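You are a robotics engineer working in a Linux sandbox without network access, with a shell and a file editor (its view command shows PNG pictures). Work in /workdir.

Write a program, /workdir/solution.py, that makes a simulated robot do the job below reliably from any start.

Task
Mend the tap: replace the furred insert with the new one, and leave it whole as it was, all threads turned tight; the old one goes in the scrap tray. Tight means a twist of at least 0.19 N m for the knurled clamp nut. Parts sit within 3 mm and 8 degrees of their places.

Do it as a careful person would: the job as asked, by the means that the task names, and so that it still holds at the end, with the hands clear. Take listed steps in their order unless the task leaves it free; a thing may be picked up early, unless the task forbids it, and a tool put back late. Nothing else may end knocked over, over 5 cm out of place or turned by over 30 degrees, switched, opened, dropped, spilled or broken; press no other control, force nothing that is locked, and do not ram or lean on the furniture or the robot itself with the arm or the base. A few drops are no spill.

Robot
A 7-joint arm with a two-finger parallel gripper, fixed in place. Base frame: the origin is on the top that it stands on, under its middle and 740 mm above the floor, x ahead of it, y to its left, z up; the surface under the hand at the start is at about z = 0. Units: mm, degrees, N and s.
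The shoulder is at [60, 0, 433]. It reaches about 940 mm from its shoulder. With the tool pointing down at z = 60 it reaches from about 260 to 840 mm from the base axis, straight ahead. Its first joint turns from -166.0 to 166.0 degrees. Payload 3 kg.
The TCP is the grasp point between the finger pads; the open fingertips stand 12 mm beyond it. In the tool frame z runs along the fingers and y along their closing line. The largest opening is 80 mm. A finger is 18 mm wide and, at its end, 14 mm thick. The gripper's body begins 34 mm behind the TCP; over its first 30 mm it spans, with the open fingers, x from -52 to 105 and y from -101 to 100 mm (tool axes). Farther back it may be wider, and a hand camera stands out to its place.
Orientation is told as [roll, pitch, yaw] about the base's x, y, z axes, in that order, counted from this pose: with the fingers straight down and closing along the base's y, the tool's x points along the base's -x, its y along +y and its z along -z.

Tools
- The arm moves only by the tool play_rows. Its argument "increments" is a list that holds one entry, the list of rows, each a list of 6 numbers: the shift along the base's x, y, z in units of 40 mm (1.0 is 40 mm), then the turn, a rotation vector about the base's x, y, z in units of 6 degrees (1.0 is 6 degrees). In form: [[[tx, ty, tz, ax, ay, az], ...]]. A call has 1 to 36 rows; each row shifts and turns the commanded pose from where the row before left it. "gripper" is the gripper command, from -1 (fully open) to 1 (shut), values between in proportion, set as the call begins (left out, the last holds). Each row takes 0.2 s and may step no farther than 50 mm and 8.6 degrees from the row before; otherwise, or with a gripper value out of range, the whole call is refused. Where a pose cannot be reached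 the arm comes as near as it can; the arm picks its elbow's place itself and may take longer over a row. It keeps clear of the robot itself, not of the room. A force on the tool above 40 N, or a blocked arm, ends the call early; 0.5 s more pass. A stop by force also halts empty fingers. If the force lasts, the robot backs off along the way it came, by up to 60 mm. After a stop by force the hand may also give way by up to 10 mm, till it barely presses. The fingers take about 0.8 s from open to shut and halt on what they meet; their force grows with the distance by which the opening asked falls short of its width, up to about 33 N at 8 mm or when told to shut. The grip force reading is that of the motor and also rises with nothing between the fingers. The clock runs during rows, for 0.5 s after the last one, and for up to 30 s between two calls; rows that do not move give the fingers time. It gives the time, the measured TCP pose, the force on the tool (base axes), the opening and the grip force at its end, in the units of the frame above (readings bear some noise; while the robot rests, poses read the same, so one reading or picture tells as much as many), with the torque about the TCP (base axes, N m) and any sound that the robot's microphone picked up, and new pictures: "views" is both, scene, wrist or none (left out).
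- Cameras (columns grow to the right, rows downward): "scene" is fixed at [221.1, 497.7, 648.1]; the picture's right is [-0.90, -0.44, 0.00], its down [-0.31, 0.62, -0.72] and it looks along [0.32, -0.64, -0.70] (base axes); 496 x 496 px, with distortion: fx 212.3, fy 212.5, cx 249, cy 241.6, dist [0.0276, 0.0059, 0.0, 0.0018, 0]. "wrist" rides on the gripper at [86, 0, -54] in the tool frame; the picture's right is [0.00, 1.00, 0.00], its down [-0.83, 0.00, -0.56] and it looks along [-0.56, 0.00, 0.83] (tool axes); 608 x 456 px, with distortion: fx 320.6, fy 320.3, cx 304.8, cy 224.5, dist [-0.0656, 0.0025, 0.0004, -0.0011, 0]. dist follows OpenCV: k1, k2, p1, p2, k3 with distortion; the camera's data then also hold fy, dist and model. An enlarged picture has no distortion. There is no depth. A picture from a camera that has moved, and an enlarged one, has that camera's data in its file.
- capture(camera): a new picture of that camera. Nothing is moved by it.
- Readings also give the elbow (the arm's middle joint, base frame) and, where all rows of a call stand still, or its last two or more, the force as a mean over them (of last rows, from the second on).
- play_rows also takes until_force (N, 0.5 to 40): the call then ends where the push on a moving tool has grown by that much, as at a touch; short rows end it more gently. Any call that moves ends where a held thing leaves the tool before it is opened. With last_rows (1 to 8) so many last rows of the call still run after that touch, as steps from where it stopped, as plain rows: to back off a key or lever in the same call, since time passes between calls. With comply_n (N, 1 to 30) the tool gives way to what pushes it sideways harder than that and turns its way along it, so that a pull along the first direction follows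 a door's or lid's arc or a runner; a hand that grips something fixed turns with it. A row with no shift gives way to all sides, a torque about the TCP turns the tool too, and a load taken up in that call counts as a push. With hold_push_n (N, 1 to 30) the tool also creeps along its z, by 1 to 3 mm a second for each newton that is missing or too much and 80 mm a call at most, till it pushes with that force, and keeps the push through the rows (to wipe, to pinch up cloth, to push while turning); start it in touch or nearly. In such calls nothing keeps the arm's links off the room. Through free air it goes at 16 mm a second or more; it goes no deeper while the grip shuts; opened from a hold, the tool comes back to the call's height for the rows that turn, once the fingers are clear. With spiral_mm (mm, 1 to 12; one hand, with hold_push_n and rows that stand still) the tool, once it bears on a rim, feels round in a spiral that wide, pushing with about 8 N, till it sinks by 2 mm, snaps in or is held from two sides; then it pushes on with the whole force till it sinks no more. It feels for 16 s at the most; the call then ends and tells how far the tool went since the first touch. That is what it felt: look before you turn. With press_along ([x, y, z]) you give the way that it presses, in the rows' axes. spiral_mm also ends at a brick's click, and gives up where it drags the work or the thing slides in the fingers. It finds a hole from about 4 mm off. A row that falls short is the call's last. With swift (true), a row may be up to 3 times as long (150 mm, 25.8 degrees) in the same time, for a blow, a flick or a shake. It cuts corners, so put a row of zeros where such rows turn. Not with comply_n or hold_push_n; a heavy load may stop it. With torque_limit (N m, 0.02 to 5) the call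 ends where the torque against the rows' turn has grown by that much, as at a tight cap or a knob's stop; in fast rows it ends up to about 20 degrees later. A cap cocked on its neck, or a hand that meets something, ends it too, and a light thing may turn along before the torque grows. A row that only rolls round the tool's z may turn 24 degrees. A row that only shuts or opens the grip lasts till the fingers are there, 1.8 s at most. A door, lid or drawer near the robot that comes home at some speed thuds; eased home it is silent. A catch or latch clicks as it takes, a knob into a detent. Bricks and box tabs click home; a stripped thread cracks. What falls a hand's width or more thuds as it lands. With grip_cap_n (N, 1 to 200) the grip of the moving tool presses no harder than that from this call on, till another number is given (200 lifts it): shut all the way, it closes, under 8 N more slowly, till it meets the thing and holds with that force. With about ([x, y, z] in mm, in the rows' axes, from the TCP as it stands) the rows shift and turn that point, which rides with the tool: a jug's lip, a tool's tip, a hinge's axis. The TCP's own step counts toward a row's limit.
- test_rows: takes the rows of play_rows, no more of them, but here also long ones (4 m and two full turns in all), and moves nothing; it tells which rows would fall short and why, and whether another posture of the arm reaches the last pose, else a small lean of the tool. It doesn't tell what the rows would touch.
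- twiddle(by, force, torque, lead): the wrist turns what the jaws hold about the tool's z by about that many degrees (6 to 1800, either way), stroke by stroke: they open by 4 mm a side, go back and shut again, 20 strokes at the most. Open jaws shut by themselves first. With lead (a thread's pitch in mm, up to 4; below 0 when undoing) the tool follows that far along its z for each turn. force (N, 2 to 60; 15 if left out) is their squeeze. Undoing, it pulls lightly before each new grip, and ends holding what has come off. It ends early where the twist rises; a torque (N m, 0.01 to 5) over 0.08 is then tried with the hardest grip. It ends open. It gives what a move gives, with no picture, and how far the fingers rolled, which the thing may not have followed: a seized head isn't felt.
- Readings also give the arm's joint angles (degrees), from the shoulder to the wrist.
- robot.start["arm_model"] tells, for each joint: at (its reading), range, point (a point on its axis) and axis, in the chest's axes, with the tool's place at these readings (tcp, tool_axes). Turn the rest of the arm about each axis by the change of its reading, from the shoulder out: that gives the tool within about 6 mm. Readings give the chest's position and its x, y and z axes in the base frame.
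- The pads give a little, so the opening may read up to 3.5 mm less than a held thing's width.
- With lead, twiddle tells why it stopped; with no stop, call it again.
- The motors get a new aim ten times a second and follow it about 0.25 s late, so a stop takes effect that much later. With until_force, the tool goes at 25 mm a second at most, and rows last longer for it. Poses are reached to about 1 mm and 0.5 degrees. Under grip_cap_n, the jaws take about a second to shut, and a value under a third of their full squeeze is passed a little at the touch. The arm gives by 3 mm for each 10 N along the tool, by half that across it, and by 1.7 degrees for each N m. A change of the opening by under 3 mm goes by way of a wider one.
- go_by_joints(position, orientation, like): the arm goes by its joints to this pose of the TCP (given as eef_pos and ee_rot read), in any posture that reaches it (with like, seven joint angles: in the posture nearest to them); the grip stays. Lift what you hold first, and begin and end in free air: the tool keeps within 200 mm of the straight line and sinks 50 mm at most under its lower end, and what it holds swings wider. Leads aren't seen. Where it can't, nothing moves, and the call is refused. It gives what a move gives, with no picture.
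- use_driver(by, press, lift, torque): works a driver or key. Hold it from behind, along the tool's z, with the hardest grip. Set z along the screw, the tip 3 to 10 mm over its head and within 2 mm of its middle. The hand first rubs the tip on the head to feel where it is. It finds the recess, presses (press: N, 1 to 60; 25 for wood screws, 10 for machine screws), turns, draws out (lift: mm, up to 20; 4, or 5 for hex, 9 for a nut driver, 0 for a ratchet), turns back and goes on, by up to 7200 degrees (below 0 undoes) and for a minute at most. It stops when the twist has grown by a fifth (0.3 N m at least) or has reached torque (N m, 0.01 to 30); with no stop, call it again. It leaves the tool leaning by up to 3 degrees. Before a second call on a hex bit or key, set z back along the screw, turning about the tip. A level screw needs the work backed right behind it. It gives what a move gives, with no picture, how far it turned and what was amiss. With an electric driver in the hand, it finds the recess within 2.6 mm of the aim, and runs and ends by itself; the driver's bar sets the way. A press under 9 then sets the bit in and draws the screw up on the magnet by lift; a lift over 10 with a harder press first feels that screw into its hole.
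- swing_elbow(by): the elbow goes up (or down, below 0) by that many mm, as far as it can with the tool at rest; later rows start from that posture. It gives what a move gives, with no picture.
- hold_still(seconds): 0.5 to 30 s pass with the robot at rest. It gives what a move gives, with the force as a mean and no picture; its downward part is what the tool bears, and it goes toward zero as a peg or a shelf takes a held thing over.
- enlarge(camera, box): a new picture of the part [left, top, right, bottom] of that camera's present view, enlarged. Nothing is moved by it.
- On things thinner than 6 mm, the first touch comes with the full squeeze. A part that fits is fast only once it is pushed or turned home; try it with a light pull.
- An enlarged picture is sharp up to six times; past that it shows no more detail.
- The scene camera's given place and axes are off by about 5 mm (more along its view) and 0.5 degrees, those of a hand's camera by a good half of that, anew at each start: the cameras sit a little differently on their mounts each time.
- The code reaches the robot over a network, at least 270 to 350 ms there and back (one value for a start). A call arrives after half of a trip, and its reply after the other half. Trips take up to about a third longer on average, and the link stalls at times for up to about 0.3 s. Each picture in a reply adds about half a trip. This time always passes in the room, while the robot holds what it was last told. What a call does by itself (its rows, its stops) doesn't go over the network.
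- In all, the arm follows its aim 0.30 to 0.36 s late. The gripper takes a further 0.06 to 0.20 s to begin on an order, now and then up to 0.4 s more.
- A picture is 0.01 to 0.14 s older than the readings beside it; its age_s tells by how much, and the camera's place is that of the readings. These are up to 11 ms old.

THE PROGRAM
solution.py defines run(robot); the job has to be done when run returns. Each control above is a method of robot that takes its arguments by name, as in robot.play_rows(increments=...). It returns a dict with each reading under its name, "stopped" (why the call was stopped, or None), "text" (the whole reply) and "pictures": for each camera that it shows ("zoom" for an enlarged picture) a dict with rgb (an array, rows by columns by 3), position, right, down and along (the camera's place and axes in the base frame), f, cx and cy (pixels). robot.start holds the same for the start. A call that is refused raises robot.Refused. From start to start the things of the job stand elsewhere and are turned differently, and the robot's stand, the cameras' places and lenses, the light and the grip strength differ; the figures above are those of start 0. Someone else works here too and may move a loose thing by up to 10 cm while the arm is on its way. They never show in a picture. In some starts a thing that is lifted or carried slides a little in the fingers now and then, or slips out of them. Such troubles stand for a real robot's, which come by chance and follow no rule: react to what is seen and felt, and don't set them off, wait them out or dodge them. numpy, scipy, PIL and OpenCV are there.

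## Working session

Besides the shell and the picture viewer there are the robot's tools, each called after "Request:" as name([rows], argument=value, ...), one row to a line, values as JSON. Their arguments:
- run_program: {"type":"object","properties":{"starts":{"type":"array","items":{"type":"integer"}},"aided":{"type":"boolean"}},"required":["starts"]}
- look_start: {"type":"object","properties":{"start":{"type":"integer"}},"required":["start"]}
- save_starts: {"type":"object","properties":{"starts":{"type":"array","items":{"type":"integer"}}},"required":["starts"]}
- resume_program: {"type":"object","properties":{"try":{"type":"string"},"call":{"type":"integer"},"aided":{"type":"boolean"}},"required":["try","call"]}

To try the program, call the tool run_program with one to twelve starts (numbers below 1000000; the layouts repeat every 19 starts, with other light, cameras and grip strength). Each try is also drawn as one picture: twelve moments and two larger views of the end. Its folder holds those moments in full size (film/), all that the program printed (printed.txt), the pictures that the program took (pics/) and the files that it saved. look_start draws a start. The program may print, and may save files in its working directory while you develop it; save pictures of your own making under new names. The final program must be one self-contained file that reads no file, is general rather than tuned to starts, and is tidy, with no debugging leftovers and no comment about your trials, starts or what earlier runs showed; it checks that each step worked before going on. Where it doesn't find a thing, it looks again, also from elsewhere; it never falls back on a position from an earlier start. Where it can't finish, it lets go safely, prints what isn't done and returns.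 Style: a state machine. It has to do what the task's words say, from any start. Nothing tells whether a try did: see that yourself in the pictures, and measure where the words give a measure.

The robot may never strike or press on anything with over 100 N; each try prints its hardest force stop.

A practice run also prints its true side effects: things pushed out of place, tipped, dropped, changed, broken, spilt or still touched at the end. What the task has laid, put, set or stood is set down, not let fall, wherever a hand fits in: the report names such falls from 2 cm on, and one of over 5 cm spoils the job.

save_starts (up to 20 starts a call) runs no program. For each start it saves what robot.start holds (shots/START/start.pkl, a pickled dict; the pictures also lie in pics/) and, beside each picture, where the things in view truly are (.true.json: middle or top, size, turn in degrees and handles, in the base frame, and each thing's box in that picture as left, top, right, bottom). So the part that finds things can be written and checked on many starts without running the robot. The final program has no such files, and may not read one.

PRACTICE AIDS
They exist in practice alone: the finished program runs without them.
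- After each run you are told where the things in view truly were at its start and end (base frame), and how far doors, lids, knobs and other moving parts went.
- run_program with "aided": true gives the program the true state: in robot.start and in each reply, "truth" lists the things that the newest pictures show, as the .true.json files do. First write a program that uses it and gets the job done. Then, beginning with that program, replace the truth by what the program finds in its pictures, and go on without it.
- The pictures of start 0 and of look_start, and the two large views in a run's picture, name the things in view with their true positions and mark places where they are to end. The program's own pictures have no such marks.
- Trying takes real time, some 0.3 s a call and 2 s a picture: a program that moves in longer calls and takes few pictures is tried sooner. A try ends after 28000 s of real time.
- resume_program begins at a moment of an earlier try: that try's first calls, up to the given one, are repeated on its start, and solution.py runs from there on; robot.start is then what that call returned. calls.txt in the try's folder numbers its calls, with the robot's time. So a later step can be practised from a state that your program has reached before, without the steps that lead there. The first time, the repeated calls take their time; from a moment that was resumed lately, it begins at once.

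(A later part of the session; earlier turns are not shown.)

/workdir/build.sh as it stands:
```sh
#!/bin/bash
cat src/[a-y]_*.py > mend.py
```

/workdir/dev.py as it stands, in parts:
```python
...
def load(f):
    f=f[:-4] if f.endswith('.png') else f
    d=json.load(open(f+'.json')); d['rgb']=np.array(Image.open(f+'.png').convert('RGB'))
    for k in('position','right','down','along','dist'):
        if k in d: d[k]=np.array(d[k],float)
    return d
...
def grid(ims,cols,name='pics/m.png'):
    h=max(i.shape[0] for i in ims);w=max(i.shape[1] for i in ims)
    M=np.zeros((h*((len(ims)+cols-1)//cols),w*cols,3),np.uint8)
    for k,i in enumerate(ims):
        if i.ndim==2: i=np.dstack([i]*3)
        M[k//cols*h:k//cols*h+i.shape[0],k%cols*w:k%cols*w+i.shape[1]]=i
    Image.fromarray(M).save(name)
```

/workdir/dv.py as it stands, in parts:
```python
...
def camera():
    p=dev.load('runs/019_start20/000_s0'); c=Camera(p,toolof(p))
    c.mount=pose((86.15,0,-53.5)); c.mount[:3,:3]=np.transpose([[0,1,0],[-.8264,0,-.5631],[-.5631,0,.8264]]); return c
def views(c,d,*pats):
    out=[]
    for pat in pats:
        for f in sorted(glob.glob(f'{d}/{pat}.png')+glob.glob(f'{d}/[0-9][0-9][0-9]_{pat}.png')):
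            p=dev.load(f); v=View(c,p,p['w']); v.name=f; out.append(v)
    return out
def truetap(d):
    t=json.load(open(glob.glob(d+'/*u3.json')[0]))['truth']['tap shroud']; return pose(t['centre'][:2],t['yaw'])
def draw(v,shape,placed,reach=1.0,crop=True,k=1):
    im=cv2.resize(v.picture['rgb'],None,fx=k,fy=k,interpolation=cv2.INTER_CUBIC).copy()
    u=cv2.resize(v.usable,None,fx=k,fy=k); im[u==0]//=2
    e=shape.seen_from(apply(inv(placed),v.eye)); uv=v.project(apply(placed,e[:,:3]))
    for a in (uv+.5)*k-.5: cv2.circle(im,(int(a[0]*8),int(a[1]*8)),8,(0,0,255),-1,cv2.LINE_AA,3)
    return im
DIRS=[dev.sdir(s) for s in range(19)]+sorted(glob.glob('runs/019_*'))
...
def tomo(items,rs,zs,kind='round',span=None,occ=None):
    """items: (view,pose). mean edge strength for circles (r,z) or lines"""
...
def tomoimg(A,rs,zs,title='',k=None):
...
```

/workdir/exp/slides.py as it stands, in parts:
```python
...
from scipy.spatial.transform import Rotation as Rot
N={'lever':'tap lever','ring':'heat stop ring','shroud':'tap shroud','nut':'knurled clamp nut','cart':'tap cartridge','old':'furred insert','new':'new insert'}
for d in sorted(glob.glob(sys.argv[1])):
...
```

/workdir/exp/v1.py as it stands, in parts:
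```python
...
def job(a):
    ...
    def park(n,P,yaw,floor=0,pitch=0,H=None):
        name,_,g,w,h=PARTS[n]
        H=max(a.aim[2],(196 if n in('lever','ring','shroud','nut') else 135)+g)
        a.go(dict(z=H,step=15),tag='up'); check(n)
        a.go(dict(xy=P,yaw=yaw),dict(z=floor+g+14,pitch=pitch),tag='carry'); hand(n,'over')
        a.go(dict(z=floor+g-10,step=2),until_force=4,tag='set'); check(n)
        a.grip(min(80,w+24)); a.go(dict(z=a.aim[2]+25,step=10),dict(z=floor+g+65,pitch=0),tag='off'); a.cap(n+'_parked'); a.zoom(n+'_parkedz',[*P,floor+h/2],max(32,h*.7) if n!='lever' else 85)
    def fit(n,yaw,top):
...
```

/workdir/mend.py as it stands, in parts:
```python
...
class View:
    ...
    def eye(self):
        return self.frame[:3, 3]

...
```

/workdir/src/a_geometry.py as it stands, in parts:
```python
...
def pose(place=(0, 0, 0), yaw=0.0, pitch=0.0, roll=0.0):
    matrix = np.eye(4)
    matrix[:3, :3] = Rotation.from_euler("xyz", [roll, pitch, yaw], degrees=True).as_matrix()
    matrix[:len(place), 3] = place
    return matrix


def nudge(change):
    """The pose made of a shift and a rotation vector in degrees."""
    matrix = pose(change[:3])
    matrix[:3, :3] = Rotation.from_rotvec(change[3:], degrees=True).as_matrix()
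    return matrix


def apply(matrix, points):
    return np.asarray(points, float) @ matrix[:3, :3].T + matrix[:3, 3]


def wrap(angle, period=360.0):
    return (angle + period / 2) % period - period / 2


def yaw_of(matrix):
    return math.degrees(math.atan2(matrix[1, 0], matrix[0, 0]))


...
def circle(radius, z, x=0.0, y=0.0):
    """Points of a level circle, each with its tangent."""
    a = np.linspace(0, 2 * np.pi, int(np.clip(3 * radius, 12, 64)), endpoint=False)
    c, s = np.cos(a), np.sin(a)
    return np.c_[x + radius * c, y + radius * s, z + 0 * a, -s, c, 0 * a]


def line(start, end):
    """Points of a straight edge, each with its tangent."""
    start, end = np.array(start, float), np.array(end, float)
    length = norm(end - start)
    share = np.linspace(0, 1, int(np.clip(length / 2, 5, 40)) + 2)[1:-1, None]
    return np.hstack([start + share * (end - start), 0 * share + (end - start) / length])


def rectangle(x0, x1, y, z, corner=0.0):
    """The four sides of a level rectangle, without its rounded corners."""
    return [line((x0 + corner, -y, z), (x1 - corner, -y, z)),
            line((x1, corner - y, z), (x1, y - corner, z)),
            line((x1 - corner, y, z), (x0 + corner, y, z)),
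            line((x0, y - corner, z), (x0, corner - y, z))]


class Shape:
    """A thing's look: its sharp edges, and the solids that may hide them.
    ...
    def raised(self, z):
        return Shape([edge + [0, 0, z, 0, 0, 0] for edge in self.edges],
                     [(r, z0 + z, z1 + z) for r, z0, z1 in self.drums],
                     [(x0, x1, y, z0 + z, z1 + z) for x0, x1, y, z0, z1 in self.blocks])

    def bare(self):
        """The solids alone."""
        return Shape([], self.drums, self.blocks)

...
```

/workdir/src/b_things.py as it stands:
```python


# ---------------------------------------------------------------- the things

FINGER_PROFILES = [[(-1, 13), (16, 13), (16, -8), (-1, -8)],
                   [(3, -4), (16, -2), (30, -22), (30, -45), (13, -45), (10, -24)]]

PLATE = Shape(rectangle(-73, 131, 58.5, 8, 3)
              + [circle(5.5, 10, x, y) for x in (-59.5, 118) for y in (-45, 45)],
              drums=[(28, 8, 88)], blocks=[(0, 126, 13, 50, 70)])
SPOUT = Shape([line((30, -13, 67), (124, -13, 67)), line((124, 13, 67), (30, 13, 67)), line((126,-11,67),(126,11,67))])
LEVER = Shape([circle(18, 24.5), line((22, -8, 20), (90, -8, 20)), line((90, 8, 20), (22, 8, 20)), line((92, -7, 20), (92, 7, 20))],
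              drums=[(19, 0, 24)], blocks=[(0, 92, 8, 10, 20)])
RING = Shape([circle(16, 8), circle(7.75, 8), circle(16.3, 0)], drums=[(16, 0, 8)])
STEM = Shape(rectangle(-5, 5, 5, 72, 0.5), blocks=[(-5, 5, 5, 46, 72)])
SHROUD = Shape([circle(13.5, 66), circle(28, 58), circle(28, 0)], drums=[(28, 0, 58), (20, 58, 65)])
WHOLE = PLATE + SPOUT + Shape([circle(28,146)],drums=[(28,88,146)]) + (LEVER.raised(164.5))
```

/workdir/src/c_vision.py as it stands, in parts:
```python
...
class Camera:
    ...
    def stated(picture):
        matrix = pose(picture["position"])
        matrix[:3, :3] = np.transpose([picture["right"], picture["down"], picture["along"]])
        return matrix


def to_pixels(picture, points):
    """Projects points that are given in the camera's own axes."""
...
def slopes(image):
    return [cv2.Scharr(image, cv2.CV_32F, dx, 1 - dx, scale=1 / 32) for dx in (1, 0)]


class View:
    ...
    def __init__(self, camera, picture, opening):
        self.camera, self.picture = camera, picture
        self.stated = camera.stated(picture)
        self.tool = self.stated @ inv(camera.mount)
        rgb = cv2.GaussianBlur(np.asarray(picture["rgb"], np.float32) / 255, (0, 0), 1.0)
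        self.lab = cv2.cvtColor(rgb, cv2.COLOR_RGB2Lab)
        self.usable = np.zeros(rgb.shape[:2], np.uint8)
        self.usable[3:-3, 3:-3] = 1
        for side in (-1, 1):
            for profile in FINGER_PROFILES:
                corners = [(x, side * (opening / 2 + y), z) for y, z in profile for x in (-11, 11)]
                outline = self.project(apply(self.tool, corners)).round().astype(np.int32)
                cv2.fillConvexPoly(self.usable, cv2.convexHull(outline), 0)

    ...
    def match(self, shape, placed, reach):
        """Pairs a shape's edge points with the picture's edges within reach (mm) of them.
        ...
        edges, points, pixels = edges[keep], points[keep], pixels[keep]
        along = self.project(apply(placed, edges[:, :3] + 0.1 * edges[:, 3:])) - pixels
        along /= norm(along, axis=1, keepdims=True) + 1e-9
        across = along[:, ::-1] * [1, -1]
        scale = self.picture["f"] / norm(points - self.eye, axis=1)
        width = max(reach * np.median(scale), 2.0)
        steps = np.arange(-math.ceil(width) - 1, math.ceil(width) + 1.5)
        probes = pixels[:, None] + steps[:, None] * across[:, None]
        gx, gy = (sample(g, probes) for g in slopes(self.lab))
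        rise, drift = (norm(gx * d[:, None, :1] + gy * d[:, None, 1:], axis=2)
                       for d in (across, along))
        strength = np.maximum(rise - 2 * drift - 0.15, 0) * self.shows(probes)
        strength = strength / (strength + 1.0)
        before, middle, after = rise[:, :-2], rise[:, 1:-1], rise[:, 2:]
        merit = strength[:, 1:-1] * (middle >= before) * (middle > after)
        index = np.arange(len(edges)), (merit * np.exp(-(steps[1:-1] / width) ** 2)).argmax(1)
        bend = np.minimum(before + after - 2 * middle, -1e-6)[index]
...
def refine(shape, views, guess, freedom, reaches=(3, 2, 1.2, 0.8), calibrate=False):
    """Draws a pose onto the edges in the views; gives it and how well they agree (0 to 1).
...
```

View /workdir/pics/m.png

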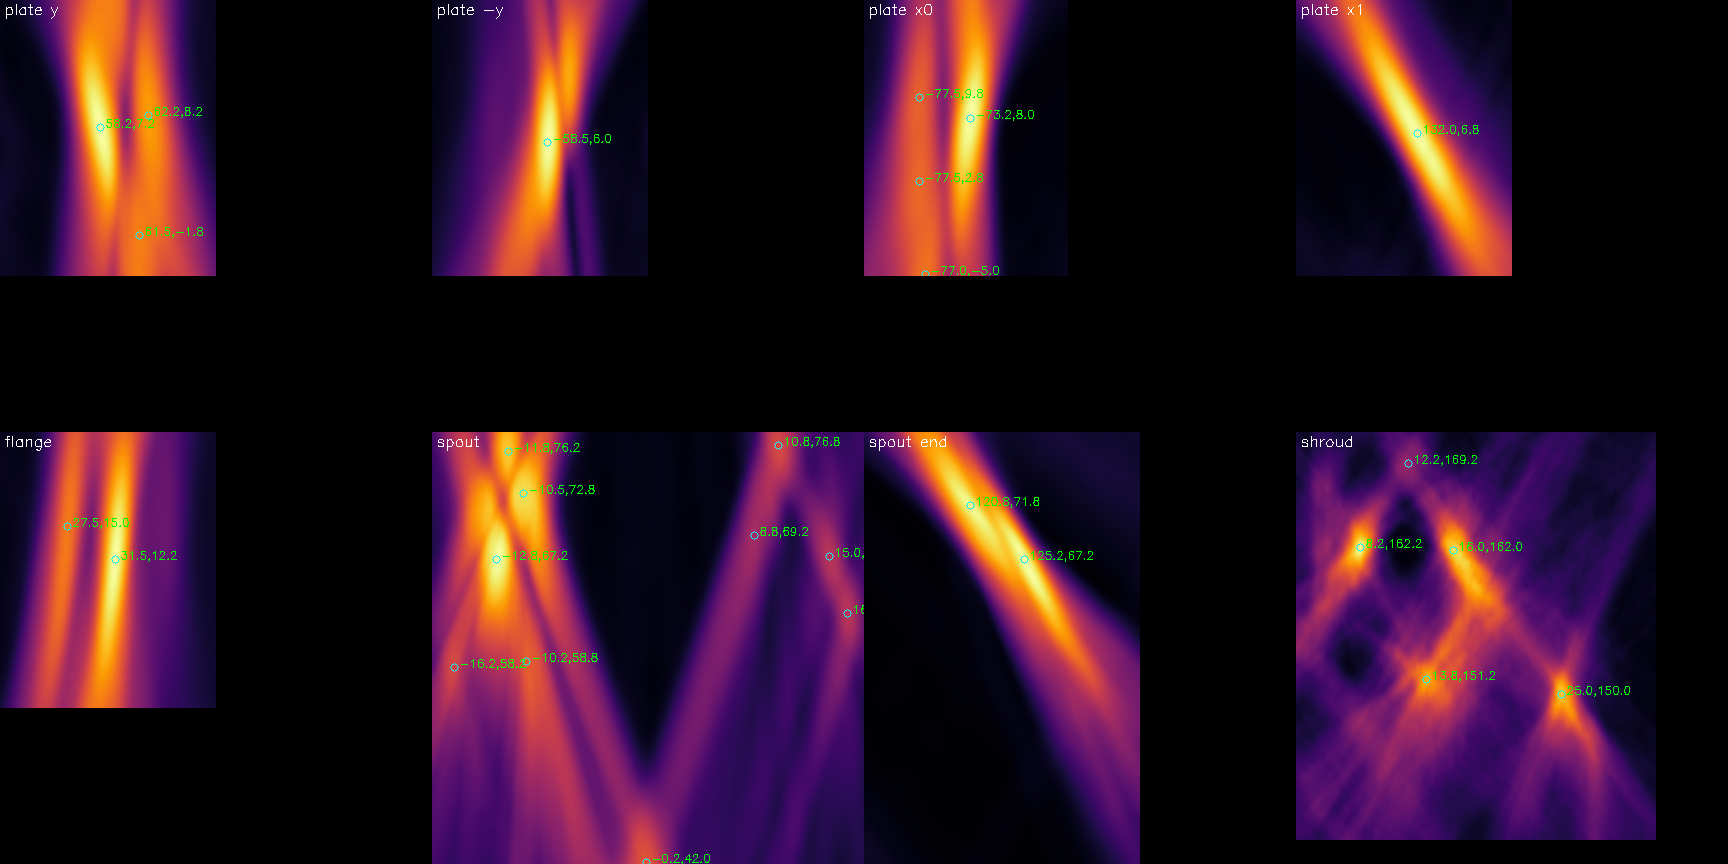

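```bash
cd /workdir && python - <<'E'
import re
s=open('src/c_vision.py').read()
s=s.replace("        self.usable = np.zeros(rgb","        self.slopes = slopes(self.lab)\n        self.usable = np.zeros(rgb").replace("for g in slopes(self.lab))","for g in self.slopes)")
open('src/c_vision.py','w').write(s)
s=open('src/b_things.py').read()
s=s.replace("rectangle(-73, 131, 58.5, 8, 3)","rectangle(-73.5, 131.5, 58.5, 6, 3)").replace("circle(5.5, 10, x, y)","circle(5.5, 8, x, y)").replace("RING = Shape([circle(16, 8), circle(7.75, 8), circle(16.3, 0)], drums=[(16, 0, 8)])","RING = Shape([circle(16, 7.7), circle(8.25, 8)], drums=[(16, 0, 8)])")
open('src/b_things.py','w').write(s)
E
./build.sh; cat >> dv.py <<'E'
def calib(d):
    c=camera(); T=truetap(d)
    q,a=refine(PLATE+WHOLE.bare(),views(c,d,'s?','t?','u?'),T,[20,20,0,0,0,10],(8,5,3,2,1.2),True)
    rv=views(c,d,'rz?','ring_prez','ring_heldz'); b=0
    if rv:
        c.knowledge=c.knowledge*.3
        r,b=refine(RING.raised(156)+STEM.raised(110).bare(),rv,q,[2,2,0,0,0,0],(3,2,1.2,.8,.6),True)
        q,a=refine(PLATE+WHOLE.bare(),views(c,d,'t?','u?'),q,[20,20,0,0,0,10],(3,2,1.2))
        c.ring=r
    return c,q,(a,b)
E
python - <<'E'
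from dv import *
G={k:[] for k in('ring','shroud','nut','cart','old','seat','hub')}
ar=lambda a,b,s=.2:np.arange(a,b,s)
spec={'ring':(ar(4,20),ar(152,168)),'shroud':(ar(8,32),ar(140,160)),'nut':(ar(8,28),ar(134,160)),'cart':(ar(8,24),ar(106,160)),'old':(ar(12,24),ar(92,116)),'seat':(ar(12,31),ar(82,104)),'hub':(ar(10,24),ar(176,196))}
acc={k:0 for k in spec}
for d in DIRS[19:]:
    c,q,a=calib(d)
    print(d,q[:2,3]-truetap(d)[:2,3],apply(inv(q),c.ring[:3,3]),round(wrap(yaw_of(q)-yaw_of(truetap(d))),2),np.array(a),c.error)
    first=lambda *p:[views(c,d,x)[0] for x in p if glob.glob(f'{d}/*_{x}.png')]
    for k,vs,qq in (('ring',views(c,d,'rz?')+first('ring_heldz'),c.ring),('shroud',first('shroud_prez','shroud_heldz')+views(c,d,'rz?'),q),('nut',first('nut_tapz'),q),('cart',first('cart_prez','cart_heldz'),q),('old',first('old_prez','old_heldz'),q),('seat',first('seatz'),q),('hub',views(c,d,'u?')+first('lever_prez','lever_heldz'),q)):
        if vs: acc[k]=acc[k]+tomo([(v,qq) for v in vs],*spec[k])
grid([tomoimg(acc[k],*spec[k],k,k=2 if k=='cart' else 4) for k in spec],4)
E
```

```text
runs/019_start20 [-0.43  1.48] [-1.14  0.49  0.  ] 0.1 [0.69 0.82] [ 0.9  -1.64  5.94  0.58  0.18 -0.33]
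runs/019_start21 [-1.05  0.26] [-1.24  0.19  0.  ] -0.73 [0.71 0.81] [ 0.91  0.2  -0.4   0.27 -0.56  0.58]
runs/019_start22 [1.63 0.64] [-1.84  0.44  0.  ] -0.23 [0.74 0.83] [ 1.58  3.1   4.04  0.03 -0.07 -0.13]
runs/019_start23 [-0.9   1.01] [-1.03 -0.16  0.  ] -0.33 [0.72 0.81] [ 1.1   0.76  4.87  0.44 -0.35  0.3 ]
runs/019_start24 [0.69 0.52] [-1.43  0.14  0.  ] -0.49 [0.7  0.82] [ 1.37  2.16  7.24  0.18 -0.12  0.42]
runs/019_start25 [-0.23  1.25] [-0.89  0.14  0.  ] 0.21 [0.77 0.83] [ 0.72  3.61 -0.32  0.28  0.13 -0.18]
runs/019_start26 [-0.77 -1.12] [-1.27 -0.01  0.  ] -0.34 [0.73 0.83] [-0.01  1.89  3.08  0.39 -0.02  0.68]
runs/019_start27 [-0.73 -0.79] [-1.02  0.33  0.  ] -0.37 [0.74 0.84] [ 0.27 -1.11  1.93  0.4   0.01  0.17]
runs/019_start28 [ 1.41 -0.12] [-1.47  0.09  0.  ] -0.02 [0.69 0.81] [ 1.16  2.52  5.1   0.01 -0.22  0.23]
runs/019_start29 [-0.79 -0.08] [-0.79  0.16  0.  ] -0.39 [0.74 0.82] [ 0.23  0.95  3.89  0.27 -0.12  0.44]
runs/019_start30 [-0.24  1.53] [-1.18 -0.52  0.  ] -0.04 [0.7  0.82] [-0.01  2.2  -0.83  0.15 -0.01 -0.22]
runs/019_start31 [-1.05  0.46] [-1.15 -0.01  0.  ] 0.19 [0.69 0.81] [-1.84 -0.97  2.07  0.09  0.2  -0.53]
ring [(8.4, 164.0, 3.85), (16.2, 163.0, 3.6), (17.6, 160.4, 2.72), (16.4, 157.6, 2.4), (15.2, 154.6, 1.9)]
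shroud [(13.6, 152.6, 1.42), (24.4, 151.0, 1.4), (17.8, 159.8, 1.19), (9.0, 148.2, 0.65)]
nut [(22.6, 143.8, 3.25), (11.4, 154.0, 2.18), (13.2, 152.8, 1.87), (12.8, 139.6, 1.63), (12.0, 137.0, 1.38)]
cart [(18.2, 142.2, 2.23), (16.6, 118.4, 2.18), (16.4, 111.2, 1.9), (17.6, 133.8, 1.89), (17.0, 114.6, 1.84), (16.4, 106.0, 1.65), (11.6, 154.2, 1.44), (20.6, 106.0, 1.22)]
old [(19.8, 100.2, 1.97), (18.4, 96.4, 1.79), (17.4, 107.8, 1.67), (20.0, 106.2, 1.56), (17.0, 101.2, 1.22), (20.4, 92.4, 1.0), (22.4, 92.0, 0.88)]
seat [(19.8, 99.6, 2.97), (18.4, 97.6, 2.95), (16.2, 92.2, 1.9), (15.4, 90.4, 1.82), (20.2, 86.4, 1.62), (18.2, 87.0, 1.54)]
hub [(16.6, 187.6, 3.01)]
```

View /workdir/pics/m.png

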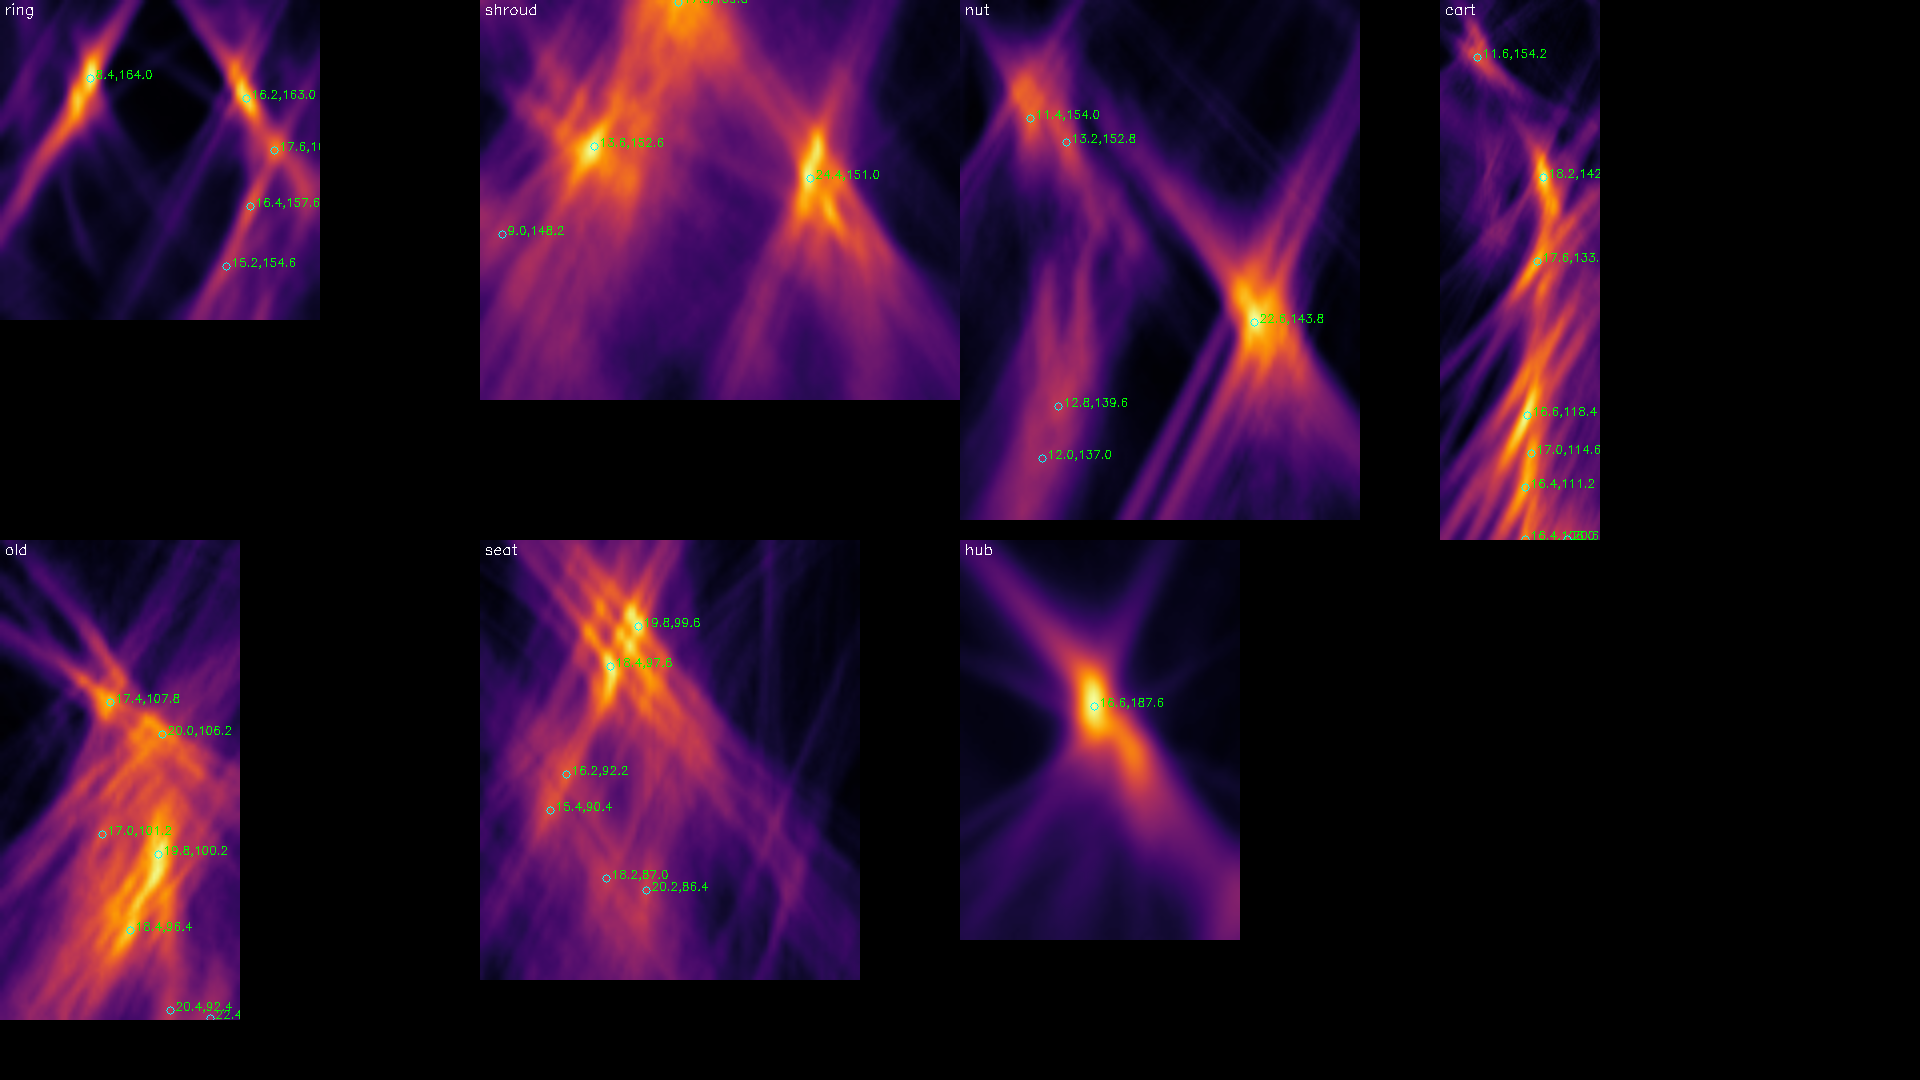

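```bash
cd /workdir && cat > bundle.py <<'E'
from dv import *
from scipy.spatial import cKDTree
import sys,pickle
D0=dict(px0=-72.4,px1=132.6,py=58.5,pz=6,sx0=-58.5,sx1=119,sy=45,sr=5.5,sz=8,fr=31.5,fz=12,
 r_o=16.2,r_oz=7.3,r_i=8.4,r_f=16.3,
 s_i=13.6,s_iz=65.6,s_o=24.7,s_oz=64,s_f=28,
 n_o=22.8,n_oz=55.8,n_i=13,n_iz=56,n_f=24,n_c=24,n_cz=54.6,
 c_b=11.5,c_bz=45.5,c_r=17.3,c_z1=10,c_z2=15.5,c_z0=.3,c_s=5,c_sz=72,p_o=18.5,p_oz=32,p_f=18.5,p_fz=24,
 i_o=17.2,i_oz=21.5,i_p=3.8,i_py=10.7,i_pz=22,i_bx=7.5,i_by=3,i_bz=27.7,i_f=17.3,i_g=17.5,i_g1=6,i_g2=16,
 k_o=20.5,k_oz=99,k_i=18.5,k_iz=98.5,k_b=27.5,k_bz=88,k_x=7.8,k_y=2.8,k_z=93,
 l_r=16.6,l_z=25.5,l_f=19,l_y=7,l_hz=20,l_x=91)
FIX=set()
D={k:v+.0137 for k,v in D0.items()}
if os.path.exists('dims.json'): D.update(json.load(open('dims.json')))
def shapes(D):
    g=type('g',(),D)
    S={}
    S['plate']=Shape(rectangle(g.px0,g.px1,g.py,g.pz,3)+[circle(g.sr,g.sz,x,y) for x in(g.sx0,g.sx1) for y in(-g.sy,g.sy)]+[circle(g.fr,g.fz)],[(28,8,88)],[(0,126,13,50,70)])
    S['ring']=Shape([circle(g.r_o,g.r_oz),circle(g.r_i,8),circle(g.r_f,0)],[(16.3,0,7.3)])
    S['shroud']=Shape([circle(g.s_i,g.s_iz),circle(g.s_o,g.s_oz),circle(g.s_f,0)],[(28,0,58),(24.5,58,63.5)])
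    S['nut']=Shape([circle(g.n_o,g.n_oz),circle(g.n_i,g.n_iz),circle(g.n_f,0),circle(g.n_c,g.n_cz)],[(24,0,54.6)])
    S['stem']=Shape(rectangle(-g.c_s,g.c_s,g.c_s,g.c_sz,.7)+[line((x*g.c_s,y*g.c_s,52),(x*g.c_s,y*g.c_s,70)) for x in(-1,1) for y in(-1,1)],[],[(-5,5,5,46,72)])
    S['cart']=S['stem']+Shape([circle(g.c_b,g.c_bz),circle(g.c_r,g.c_z1),circle(g.c_r,g.c_z2),circle(g.c_r,g.c_z0),circle(g.p_o,g.p_oz),circle(g.p_f,g.p_fz)],[(17.3,0,24),(18.5,24,32),(12,32,45)])
    S['insert']=Shape([circle(g.i_o,g.i_oz),circle(g.i_p,g.i_pz,0,g.i_py),circle(g.i_p,g.i_pz,0,-g.i_py),circle(g.i_f,0)]+rectangle(-g.i_bx,g.i_bx,g.i_by,g.i_bz,.7),[(17.3,0,21.5)],[(-7.5,7.5,3,22,27.7)])
    S['seat']=Shape([circle(g.k_o,g.k_oz),circle(g.k_i,g.k_iz),circle(g.k_b,g.k_bz)]+rectangle(-g.k_x,g.k_x,g.k_y,g.k_z,.7),[(28,8,87.5)])
    S['lever']=Shape([circle(g.l_r,g.l_z),circle(g.l_f,0),line((22,-g.l_y,g.l_hz),(88,-g.l_y,g.l_hz)),line((88,g.l_y,g.l_hz),(22,g.l_y,g.l_hz)),line((g.l_x,-6,g.l_hz),(g.l_x,6,g.l_hz))],[(19,0,23)],[(0,91,7,10,19.5)])
    return S
COL=Shape([],[(28,88,150),(17,150,164),(19,164,190)],[(0,92,8,172,186)])
def groups(d):
    """(shape name, occluder in body frame, views, body key, foot z, freedom)"""
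    def f(p,i=0):
        g=sorted(glob.glob(f'{d}/[0-9][0-9][0-9]_{p}.png')); return [os.path.basename(g[i])[:-4]] if len(g)>i else []
    st=Shape([],[],[(-5,5,5,0,26)])
    G=[('plate',COL,['t?','u?'],'tap',0),('plate',Shape([],[(28,88,150),(17,150,164),(7,164,182)]),['rz?','r?'],'tap',0),('seat',Shape(),f('seatz')+f('seat'),'tap',0),
       ('ring',st,['rz?']+f('ring_prez')+f('ring_at'),'ring',156),('stem',Shape(),['rz?']+f('ring_prez'),'stem',110),
       ('shroud',Shape([],[(12,60,68)],[(-5,5,5,60,94)]),f('shroud_prez')+f('shroud_at'),'shroud',88),
       ('nut',Shape([],[(12,50,67)],[(-5,5,5,60,93)]),f('nut_tapz'),'nut',89),('cart',Shape(),f('cart_prez')+f('cart_at'),'cart',110),
       ('insert',Shape([],[(21,-10,10)]),f('old_prez')+f('old_at'),'old',88),('insert',Shape(),f('new_prez')+f('new_at'),'Tnew',0),
       ('lever',Shape(),['u?']+f('lever_prez')+f('lever_at'),'lever',164)]
    for n in('ring','shroud','cart'): G.append((n,Shape(),f(n+'_parkedz')+f(n+'_prez',1)+f(n+'_at',1),'T'+n,0))
    G.append(('nut',Shape(),f('nut_parkedz')+f('nut_prez')+f('nut_at'),'Tnut',0))
    return [g for g in G if g[2]]
NM={'new':'new insert','ring':'heat stop ring','shroud':'tap shroud','cart':'tap cartridge','nut':'knurled clamp nut'}
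dirs=[d for d in DIRS[19:] if d[-2:] not in('27',)]
if os.path.exists('state.pkl'): ST=pickle.load(open('state.pkl','rb'))
else: ST={}
FREE={'tap':[9,9,0,0,0,5],'lever':[2,2,0.001,0,.001,2]}
keys=list(D)
for it in range(int(sys.argv[1])):
    reach=float(sys.argv[2+it])
    S=shapes(D); dS={}
    for k in keys:
        S2=shapes({**D,k:D[k]+1e-3})
        for n in S:
            dd=(np.vstack(S2[n].edges)-np.vstack(S[n].edges))[:,:3]/1e-3
            if np.abs(dd).max()>1e-6: dS.setdefault(n,[]).append((keys.index(k),dd))
    H=np.diag(np.ones(len(keys))/1.5**2); b=np.array([(D[k]-D0[k])/1.5**2 for k in keys]); back=[]; rms={}
    for d in dirs:
        G=groups(d)
        if d[-2:] in('21','24','26'): G=[g for g in G if g[3]!='Tnew']
        if d not in ST:
            c,q,_=calib(d); B={'tap':q@pose((-1.2,0,0))}
            for n,occ,pats,key,z in G:
                if key in B: continue
                vs=views(c,d,*pats)
                if key[0]=='T': t=vs[0].picture['truth'][NM[key[1:]]]; g0=pose(t['centre'][:2],t['yaw'])
                else: g0=B['tap']@pose((0,0,z),pitch=3 if key=='lever' else 0)
                B[key]=refine(S[n]+occ,vs,g0,[2,2,0,0,0,2 if n in('cart','insert','stem') else 0],(2,1.2))[0]
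            ST[d]=dict(B=B,err=c.error.copy(),fs=0.)
        st=ST[d]; B=st['B']; c=camera(); c.error=st['err']; names=list(B)
        n0=7+3*len(names); Hs=np.zeros((n0+len(keys),)*2); bs=np.zeros(len(Hs))
        sig=np.r_[1.5,1.5,2.5,.3,.3,.3,float(os.environ.get('FS',1e-3))]; Hs[:7,:7]=np.diag(sig**-2); bs[:7]=np.r_[st['err'],st['fs']]/sig**2
        Hs[7:n0,7:n0]+=np.eye(n0-7)/9
        for key in('ring','stem','shroud','nut','cart','old','lever'):
            if key in B:
                i,j=7+3*names.index(key),7
                for a in(0,1):
                    w=1/.5**2; e=B[key][a,3]-B['tap'][a,3]; Hs[i+a,i+a]+=w;Hs[j+a,j+a]+=w;Hs[i+a,j+a]-=w;Hs[j+a,i+a]-=w; bs[i+a]+=w*e; bs[j+a]-=w*e
        for n,occ,pats,key,z in G:
            tree=cKDTree(np.vstack(S[n].edges)[:,:3]); q=B[key]
            for v in views(c,d,*pats):
                v.picture['f']*=1+st['fs']/100
                if 'fy' in v.picture: v.picture['fy']*=1+st['fs']/100
                m=v.match(S[n]+occ,q,reach*(1.5 if n=='plate' else 1))
                if not m: continue
                P,uv,ac,merit,scale=m; idx=tree.query(P)[1]
                def res(P=P,q=q,err=st['err'],fs=0):
                    px=to_pixels(v.picture,apply(inv(v.stated@nudge(err))@q,P)); cc=np.array([v.picture['cx'],v.picture['cy']])
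                    return ((cc+(px-cc)*(1+fs/100)-uv)*ac).sum(1)
                r=res(); J=np.zeros((len(r),len(Hs)))
                for a in range(6): J[:,a]=(res(err=st['err']+.01*np.eye(6)[a])-r)/.01
                J[:,6]=(res(fs=.01)-r)/.01; i=7+3*names.index(key)
                J[:,i]=(res(q=pose((.01,0))@q)-r)/.01; J[:,i+1]=(res(q=pose((0,.01))@q)-r)/.01
                q2=pose(yaw=.01)@q; q2[:3,3]=q[:3,3]; J[:,i+2]=(res(q=q2)-r)/.01
                for k,dd in dS[n]: J[:,n0+k]=(res(P=P+.01*dd[idx])-r)/.01
                w=merit/(1+(r/np.maximum(.4*reach*scale,.8))**2)**2/np.hypot(.6,.25*scale)**2/4
                Hs+=J.T@(w[:,None]*J); bs+=J.T@(w*r)
                rms.setdefault(key,[]).append(np.mean((merit>.15)&(np.abs(r)<np.hypot(1,.3*scale))))
        Ai=inv(Hs[:n0,:n0]); C=Hs[:n0,n0:]
        H+=Hs[n0:,n0:]-C.T@Ai@C; b+=bs[n0:]-C.T@Ai@bs[:n0]; back.append((d,names,Ai,C,bs[:n0]))
    dx=-np.linalg.solve(H,b); sd=np.sqrt(np.diag(inv(H)))
    for k,x in zip(keys,dx): D[k]+=x
    for d,names,Ai,C,bs in back:
        x=-Ai@(bs+C@dx); st=ST[d]; st['err']=st['err']+x[:6]; st['fs']+=x[6]
        for i,key in enumerate(names):
            q=st['B'][key]; q2=pose(yaw=x[9+3*i])@q; q2[:3,3]=q[:3,3]+[*x[7+3*i:9+3*i],0]; st['B'][key]=q2
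    print(it,{k:round(float(np.mean(v)),2) for k,v in rms.items()},np.abs(dx).max())
print(' '.join(f'{k}={D[k]:.2f}({s:.2f})' for k,s in zip(keys,sd)))
for d in dirs:
    st=ST[d]; T=truetap(d); print(d[-2:],st['err'],round(st['fs'],2),st['B']['tap'][:2,3]-T[:2,3],round(wrap(yaw_of(st['B']['tap'])-yaw_of(T)),2),[apply(inv(st['B']['tap']),st['B'][k][:3,3])[:2] for k in('ring','shroud','nut') if k in st['B']])
json.dump(D,open('dims.json','w')); pickle.dump(ST,open('state.pkl','wb'))
E
time python bundle.py 6 2 2 1.5 1.5 1 1
```

```text
0 {'tap': 0.58, 'ring': 0.59, 'stem': 0.6, 'shroud': 0.28, 'nut': 0.43, 'lever': 0.41, 'Tring': 0.53, 'Tshroud': 0.47, 'cart': 0.49, 'old': 0.43, 'Tcart': 0.49, 'Tnut': 0.36, 'Tnew': 0.39} 2.486375292359577
1 {'tap': 0.64, 'ring': 0.68, 'stem': 0.76, 'shroud': 0.37, 'nut': 0.61, 'lever': 0.54, 'Tring': 0.64, 'Tshroud': 0.6, 'cart': 0.66, 'old': 0.58, 'Tcart': 0.61, 'Tnut': 0.53, 'Tnew': 0.59} 1.2820670602683657
2 {'tap': 0.69, 'ring': 0.76, 'stem': 0.85, 'shroud': 0.65, 'nut': 0.72, 'lever': 0.67, 'Tring': 0.74, 'Tshroud': 0.79, 'cart': 0.83, 'old': 0.72, 'Tcart': 0.72, 'Tnut': 0.68, 'Tnew': 0.76} 0.9595967817927225
3 {'tap': 0.7, 'ring': 0.78, 'stem': 0.85, 'shroud': 0.77, 'nut': 0.76, 'lever': 0.7, 'Tring': 0.75, 'Tshroud': 0.85, 'cart': 0.84, 'old': 0.61, 'Tcart': 0.76, 'Tnut': 0.78, 'Tnew': 0.64} 0.5539825294012238
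4 {'tap': 0.72, 'ring': 0.81, 'stem': 0.88, 'shroud': 0.79, 'nut': 0.85, 'lever': 0.72, 'Tring': 0.8, 'Tshroud': 0.88, 'cart': 0.85, 'old': 0.8, 'Tcart': 0.78, 'Tnut': 0.87, 'Tnew': 0.8} 0.13321860887520556
5 {'tap': 0.71, 'ring': 0.81, 'stem': 0.89, 'shroud': 0.79, 'nut': 0.86, 'lever': 0.72, 'Tring': 0.81, 'Tshroud': 0.88, 'cart': 0.84, 'old': 0.83, 'Tcart': 0.78, 'Tnut': 0.89, 'Tnew': 0.83} 0.10195400986638671
px0=-73.17(0.05) px1=133.99(0.08) py=59.02(0.03) pz=6.68(0.14) sx0=-60.19(0.07) sx1=119.43(0.10) sy=44.93(0.05) sr=6.13(0.03) sz=8.59(0.18) fr=31.84(0.04) fz=12.20(0.31) r_o=16.45(0.02) r_oz=7.14(0.05) r_i=8.66(0.02) r_f=16.36(0.02) s_i=13.45(0.02) s_iz=65.34(0.08) s_o=25.77(0.02) s_oz=62.36(0.08) s_f=27.80(0.05) n_o=22.99(0.02) n_oz=55.46(0.09) n_i=13.24(0.03) n_iz=55.34(0.09) n_f=23.95(0.05) n_c=23.95(0.02) n_cz=54.28(0.09) c_b=11.66(0.03) c_bz=45.15(0.09) c_r=17.62(0.04) c_z1=7.11(0.13) c_z2=11.83(0.12) c_z0=0.47(0.14) c_s=4.93(0.01) c_sz=71.20(0.07) p_o=18.83(0.03) p_oz=30.74(0.11) p_f=18.96(0.05) p_fz=23.41(0.13) i_o=17.45(0.03) i_oz=20.85(0.09) i_p=3.96(0.03) i_py=10.51(0.04) i_pz=21.32(0.09) i_bx=7.91(0.08) i_by=2.98(0.04) i_bz=26.94(0.10) i_f=17.36(0.07) i_g=17.50(1.50) i_g1=6.00(1.50) i_g2=16.00(1.50) k_o=20.72(0.03) k_oz=97.96(0.08) k_i=18.57(0.04) k_iz=98.93(0.09) k_b=27.70(0.04) k_bz=87.69(0.10) k_x=7.77(0.09) k_y=2.94(0.05) k_z=93.29(0.15) l_r=16.89(0.02) l_z=23.85(0.06) l_f=18.69(0.04) l_y=7.12(0.02) l_hz=20.38(0.07) l_x=90.54(0.14)
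20 [ 1.37 -2.63  2.42  0.27  0.02 -0.08] 0.0 [0.22 0.64] -0.16 [array([-0.19,  0.48]), array([-0.17,  0.17]), array([0.09, 0.11])]
21 [-0.49 -0.62 -4.    0.   -0.01 -0.29] -0.0 [0.13 0.11] 0.42 [array([-0.26,  0.08]), array([0.12, 0.  ]), array([0.22, 0.1 ])]
22 [ 1.39  2.71  1.51 -0.13 -0.01 -0.18] 0.0 [0.69 0.16] -0.08 [array([-0.85,  0.34]), array([0.26, 0.09]), array([-0.01, -0.21])]
23 [ 0.41 -0.04  1.68  0.19 -0.1  -0.08] -0.0 [-0.21  0.09] 0.25 [array([-0.05, -0.25]), array([ 0.16, -0.18]), array([0.05, 0.22])]
24 [ 0.88  1.26  3.75 -0.12  0.1   0.09] -0.0 [-0.32 -0.  ] -0.1 [array([-0.34, -0.06]), array([ 0.11, -0.06]), array([ 0.02, -0.16])]
25 [ 0.89  2.72 -4.31 -0.05  0.04 -0.04] 0.0 [0.47 0.52] 0.09 [array([0.04, 0.3 ]), array([0.01, 0.19]), array([-0.03,  0.17])]
26 [ 0.06  1.12 -0.28  0.15 -0.03  0.59] 0.0 [ 0.18 -0.27] -0.16 [array([-0.07, -0.09]), array([-0.07, -0.23]), array([-0.15,  0.27])]
28 [ 0.8   2.16  2.52 -0.13 -0.06 -0.07] 0.0 [ 0.55 -0.58] 0.33 [array([-0.65,  0.08]), array([ 0.12, -0.18]), array([ 0.09, -0.17])]
29 [-0.23  0.22  0.08  0.    0.11  0.01] 0.0 [0.13 0.3 ] 0.11 [array([ 0.07, -0.14]), array([-0.06,  0.14]), array([0.36, 0.41])]
30 [ 0.28  1.68 -3.45 -0.03 -0.11 -0.11] -0.0 [-1.01  0.79] -0.16 [array([-0.36, -0.34]), array([ 0.2 , -0.61]), array([ 0.16, -0.67])]
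31 [-0.95 -1.99 -1.68 -0.22 -0.18  0.04] 0.0 [-0.27 -0.32] -0.45 [array([-0.09, -0.03]), array([-0.09, -0.01]), array([-0.04,  0.32])]
real	4m13.209s
user	4m23.588s
sys	0m18.723s
```

```bash
cd /workdir && cat > src/b_things.py <<'E'


# ---------------------------------------------------------------- the things

# The tap's origin is on the table under its column, with x along the spout.
# A part's origin is the middle of its foot.
PLATE = Shape(rectangle(-73.2, 134, 59, 6.7, 3) + [circle(31.8, 12.2)]
              + [circle(6.1, 8.6, x, y) for x in (-60.2, 119.4) for y in (-45, 45)],
              drums=[(28, 8, 87.5)], blocks=[(-73, 134, 59, 0, 6.5), (0, 126, 13.5, 50, 70)])
SPOUT = Shape(rectangle(30, 125, 12.5, 68)[:3])
SEAT = Shape([circle(20.7, 98), circle(18.6, 98.9), circle(27.7, 87.7)])
KEY = Shape(rectangle(-7.8, 7.8, 2.95, 93.3, 0.7))
INSERT = Shape([circle(17.45, 20.85), circle(17.4, 0), circle(4, 21.3, 0, 10.5),
                circle(4, 21.3, 0, -10.5)] + rectangle(-7.9, 7.9, 3, 26.9, 0.7),
               drums=[(17.4, 0, 21)], blocks=[(-7.9, 7.9, 3, 21, 27)])
STEM = Shape(rectangle(-4.93, 4.93, 4.93, 71.2, 0.7)
             + [line((x, y, 50), (x, y, 70)) for x in (-4.93, 4.93) for y in (-4.93, 4.93)],
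             blocks=[(-5, 5, 5, 45, 71.2)])
BOSS = STEM + Shape([circle(11.65, 45.15)], drums=[(11.9, 30, 45)])
CARTRIDGE = BOSS + Shape([circle(17.6, 0.5), circle(17.6, 7.1), circle(17.6, 11.8),
                          circle(18.95, 23.4), circle(18.85, 30.75)],
                         drums=[(17.6, 0, 24), (18.9, 23.4, 30.7)])
NUT = Shape([circle(23.95, 0), circle(23.95, 54.3), circle(23, 55.45), circle(13.25, 55.35)],
            drums=[(23.95, 0, 54.5)])
SHROUD = Shape([circle(27.8, 0), circle(25.75, 62.35), circle(13.45, 65.35)],
               drums=[(27.8, 0, 57), (25.7, 57, 62.3)])
RING = Shape([circle(16.35, 0), circle(16.45, 7.15), circle(8.65, 8)], drums=[(16.35, 0, 7.2)])
LEVER = Shape([circle(18.7, 0), circle(16.9, 23.85)] + rectangle(20, 90.5, 7.1, 20.4, 1)[:3],
              drums=[(18.7, 0, 22)], blocks=[(0, 91, 7.5, 10, 20)])
WHOLE = PLATE + SPOUT + SHROUD.raised(88) + RING.raised(156).bare() + LEVER.raised(163)

FINGER_PROFILES = [[(-1, 13), (16, 13), (16, -8), (-1, -8)],
                   [(3, -4), (16, -2), (30, -22), (30, -45), (13, -45), (10, -24)]]
E
./build.sh; cat >> dv.py <<'E'
import pickle
ST=pickle.load(open('state.pkl','rb'))
def cam_of(d):
    c=camera(); c.error=ST[d]['err'].copy(); return c
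def tr(v,n):
    t=v.picture['truth'][n]; return t
def leverpose(v):
    t=tr(v,'tap lever'); q=pose(t['centre'],t['yaw'],t['tilt'])@pose((-36.7,0,-13)); return q
E
python - <<'E'
from dv import *
ims=[];it=[]
for d in ST:
    c=cam_of(d)
    for v in views(c,d,'lever_prez','lever_heldz','lever_overz','lever_parkedz','lever_at'):
        g=leverpose(v); q,a=refine(LEVER,[v],g,[2,2,.3,0,.5,2]); it.append((v,q))
        if d[-2:] in('22','29') and len(ims)<12 and 'held' not in v.name and '_at' not in v.name: ims.append(draw(v,LEVER,q)); print(v.name,a,apply(inv(g),q[:3,3]))
grid(ims,3)
ar=lambda a,b,s=.2:np.arange(a,b,s)
rs,zs=ar(-14,14),ar(2,28); A=tomoimg(tomo(it,rs,zs,'x',(30,80)),rs,zs,'handle',3)
rs,zs=ar(10,24),ar(-4,30); A=tomoimg(tomo(it,rs,zs),rs,zs,'hub',3)
rs,zs=ar(82,100),ar(2,28); A=tomoimg(tomo(it,rs,zs,'y',(-5,5)),rs,zs,'end',3)
E
```

```text
runs/019_start22/013_lever_prez.png 0.7768595041322314 [ 1.23 -0.03 -0.05]
runs/019_start22/154_lever_prez.png 0.7333333333333333 [ 0.63  0.18 -0.05]
runs/019_start22/020_lever_overz.png 0.7657657657657657 [1.61 0.5  0.09]
runs/019_start22/161_lever_overz.png 0.7589285714285714 [0.39 0.43 0.02]
runs/019_start22/022_lever_parkedz.png 0.725 [ 0.75  0.25 -0.06]
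runs/019_start29/013_lever_prez.png 0.768 [ 0.58 -0.02 -0.04]
runs/019_start29/154_lever_prez.png 0.76 [ 0.69 -0.14 -0.01]
runs/019_start29/020_lever_overz.png 0.6153846153846154 [0.96 0.3  0.01]
runs/019_start29/161_lever_overz.png 0.7327586206896551 [ 0.1   0.12 -0.04]
runs/019_start29/022_lever_parkedz.png 0.744 [ 0.94 -0.22 -0.04]
handle [(-7.2, 20.0, 0.34), (-7.0, 21.6, 0.34), (10.0, 5.4, 0.33), (-8.6, 10.0, 0.3), (-8.8, 8.0, 0.3), (-9.2, 2.0, 0.29), (-9.0, 4.0, 0.29), (7.0, 21.6, 0.26)]
hub [(16.8, 23.8, 0.29)]
end [(88.8, 11.6, 0.17), (89.0, 7.6, 0.17), (89.2, 3.8, 0.17), (88.4, 17.8, 0.15), (90.0, 16.8, 0.13), (91.6, 7.0, 0.11), (91.8, 4.6, 0.1)]
```

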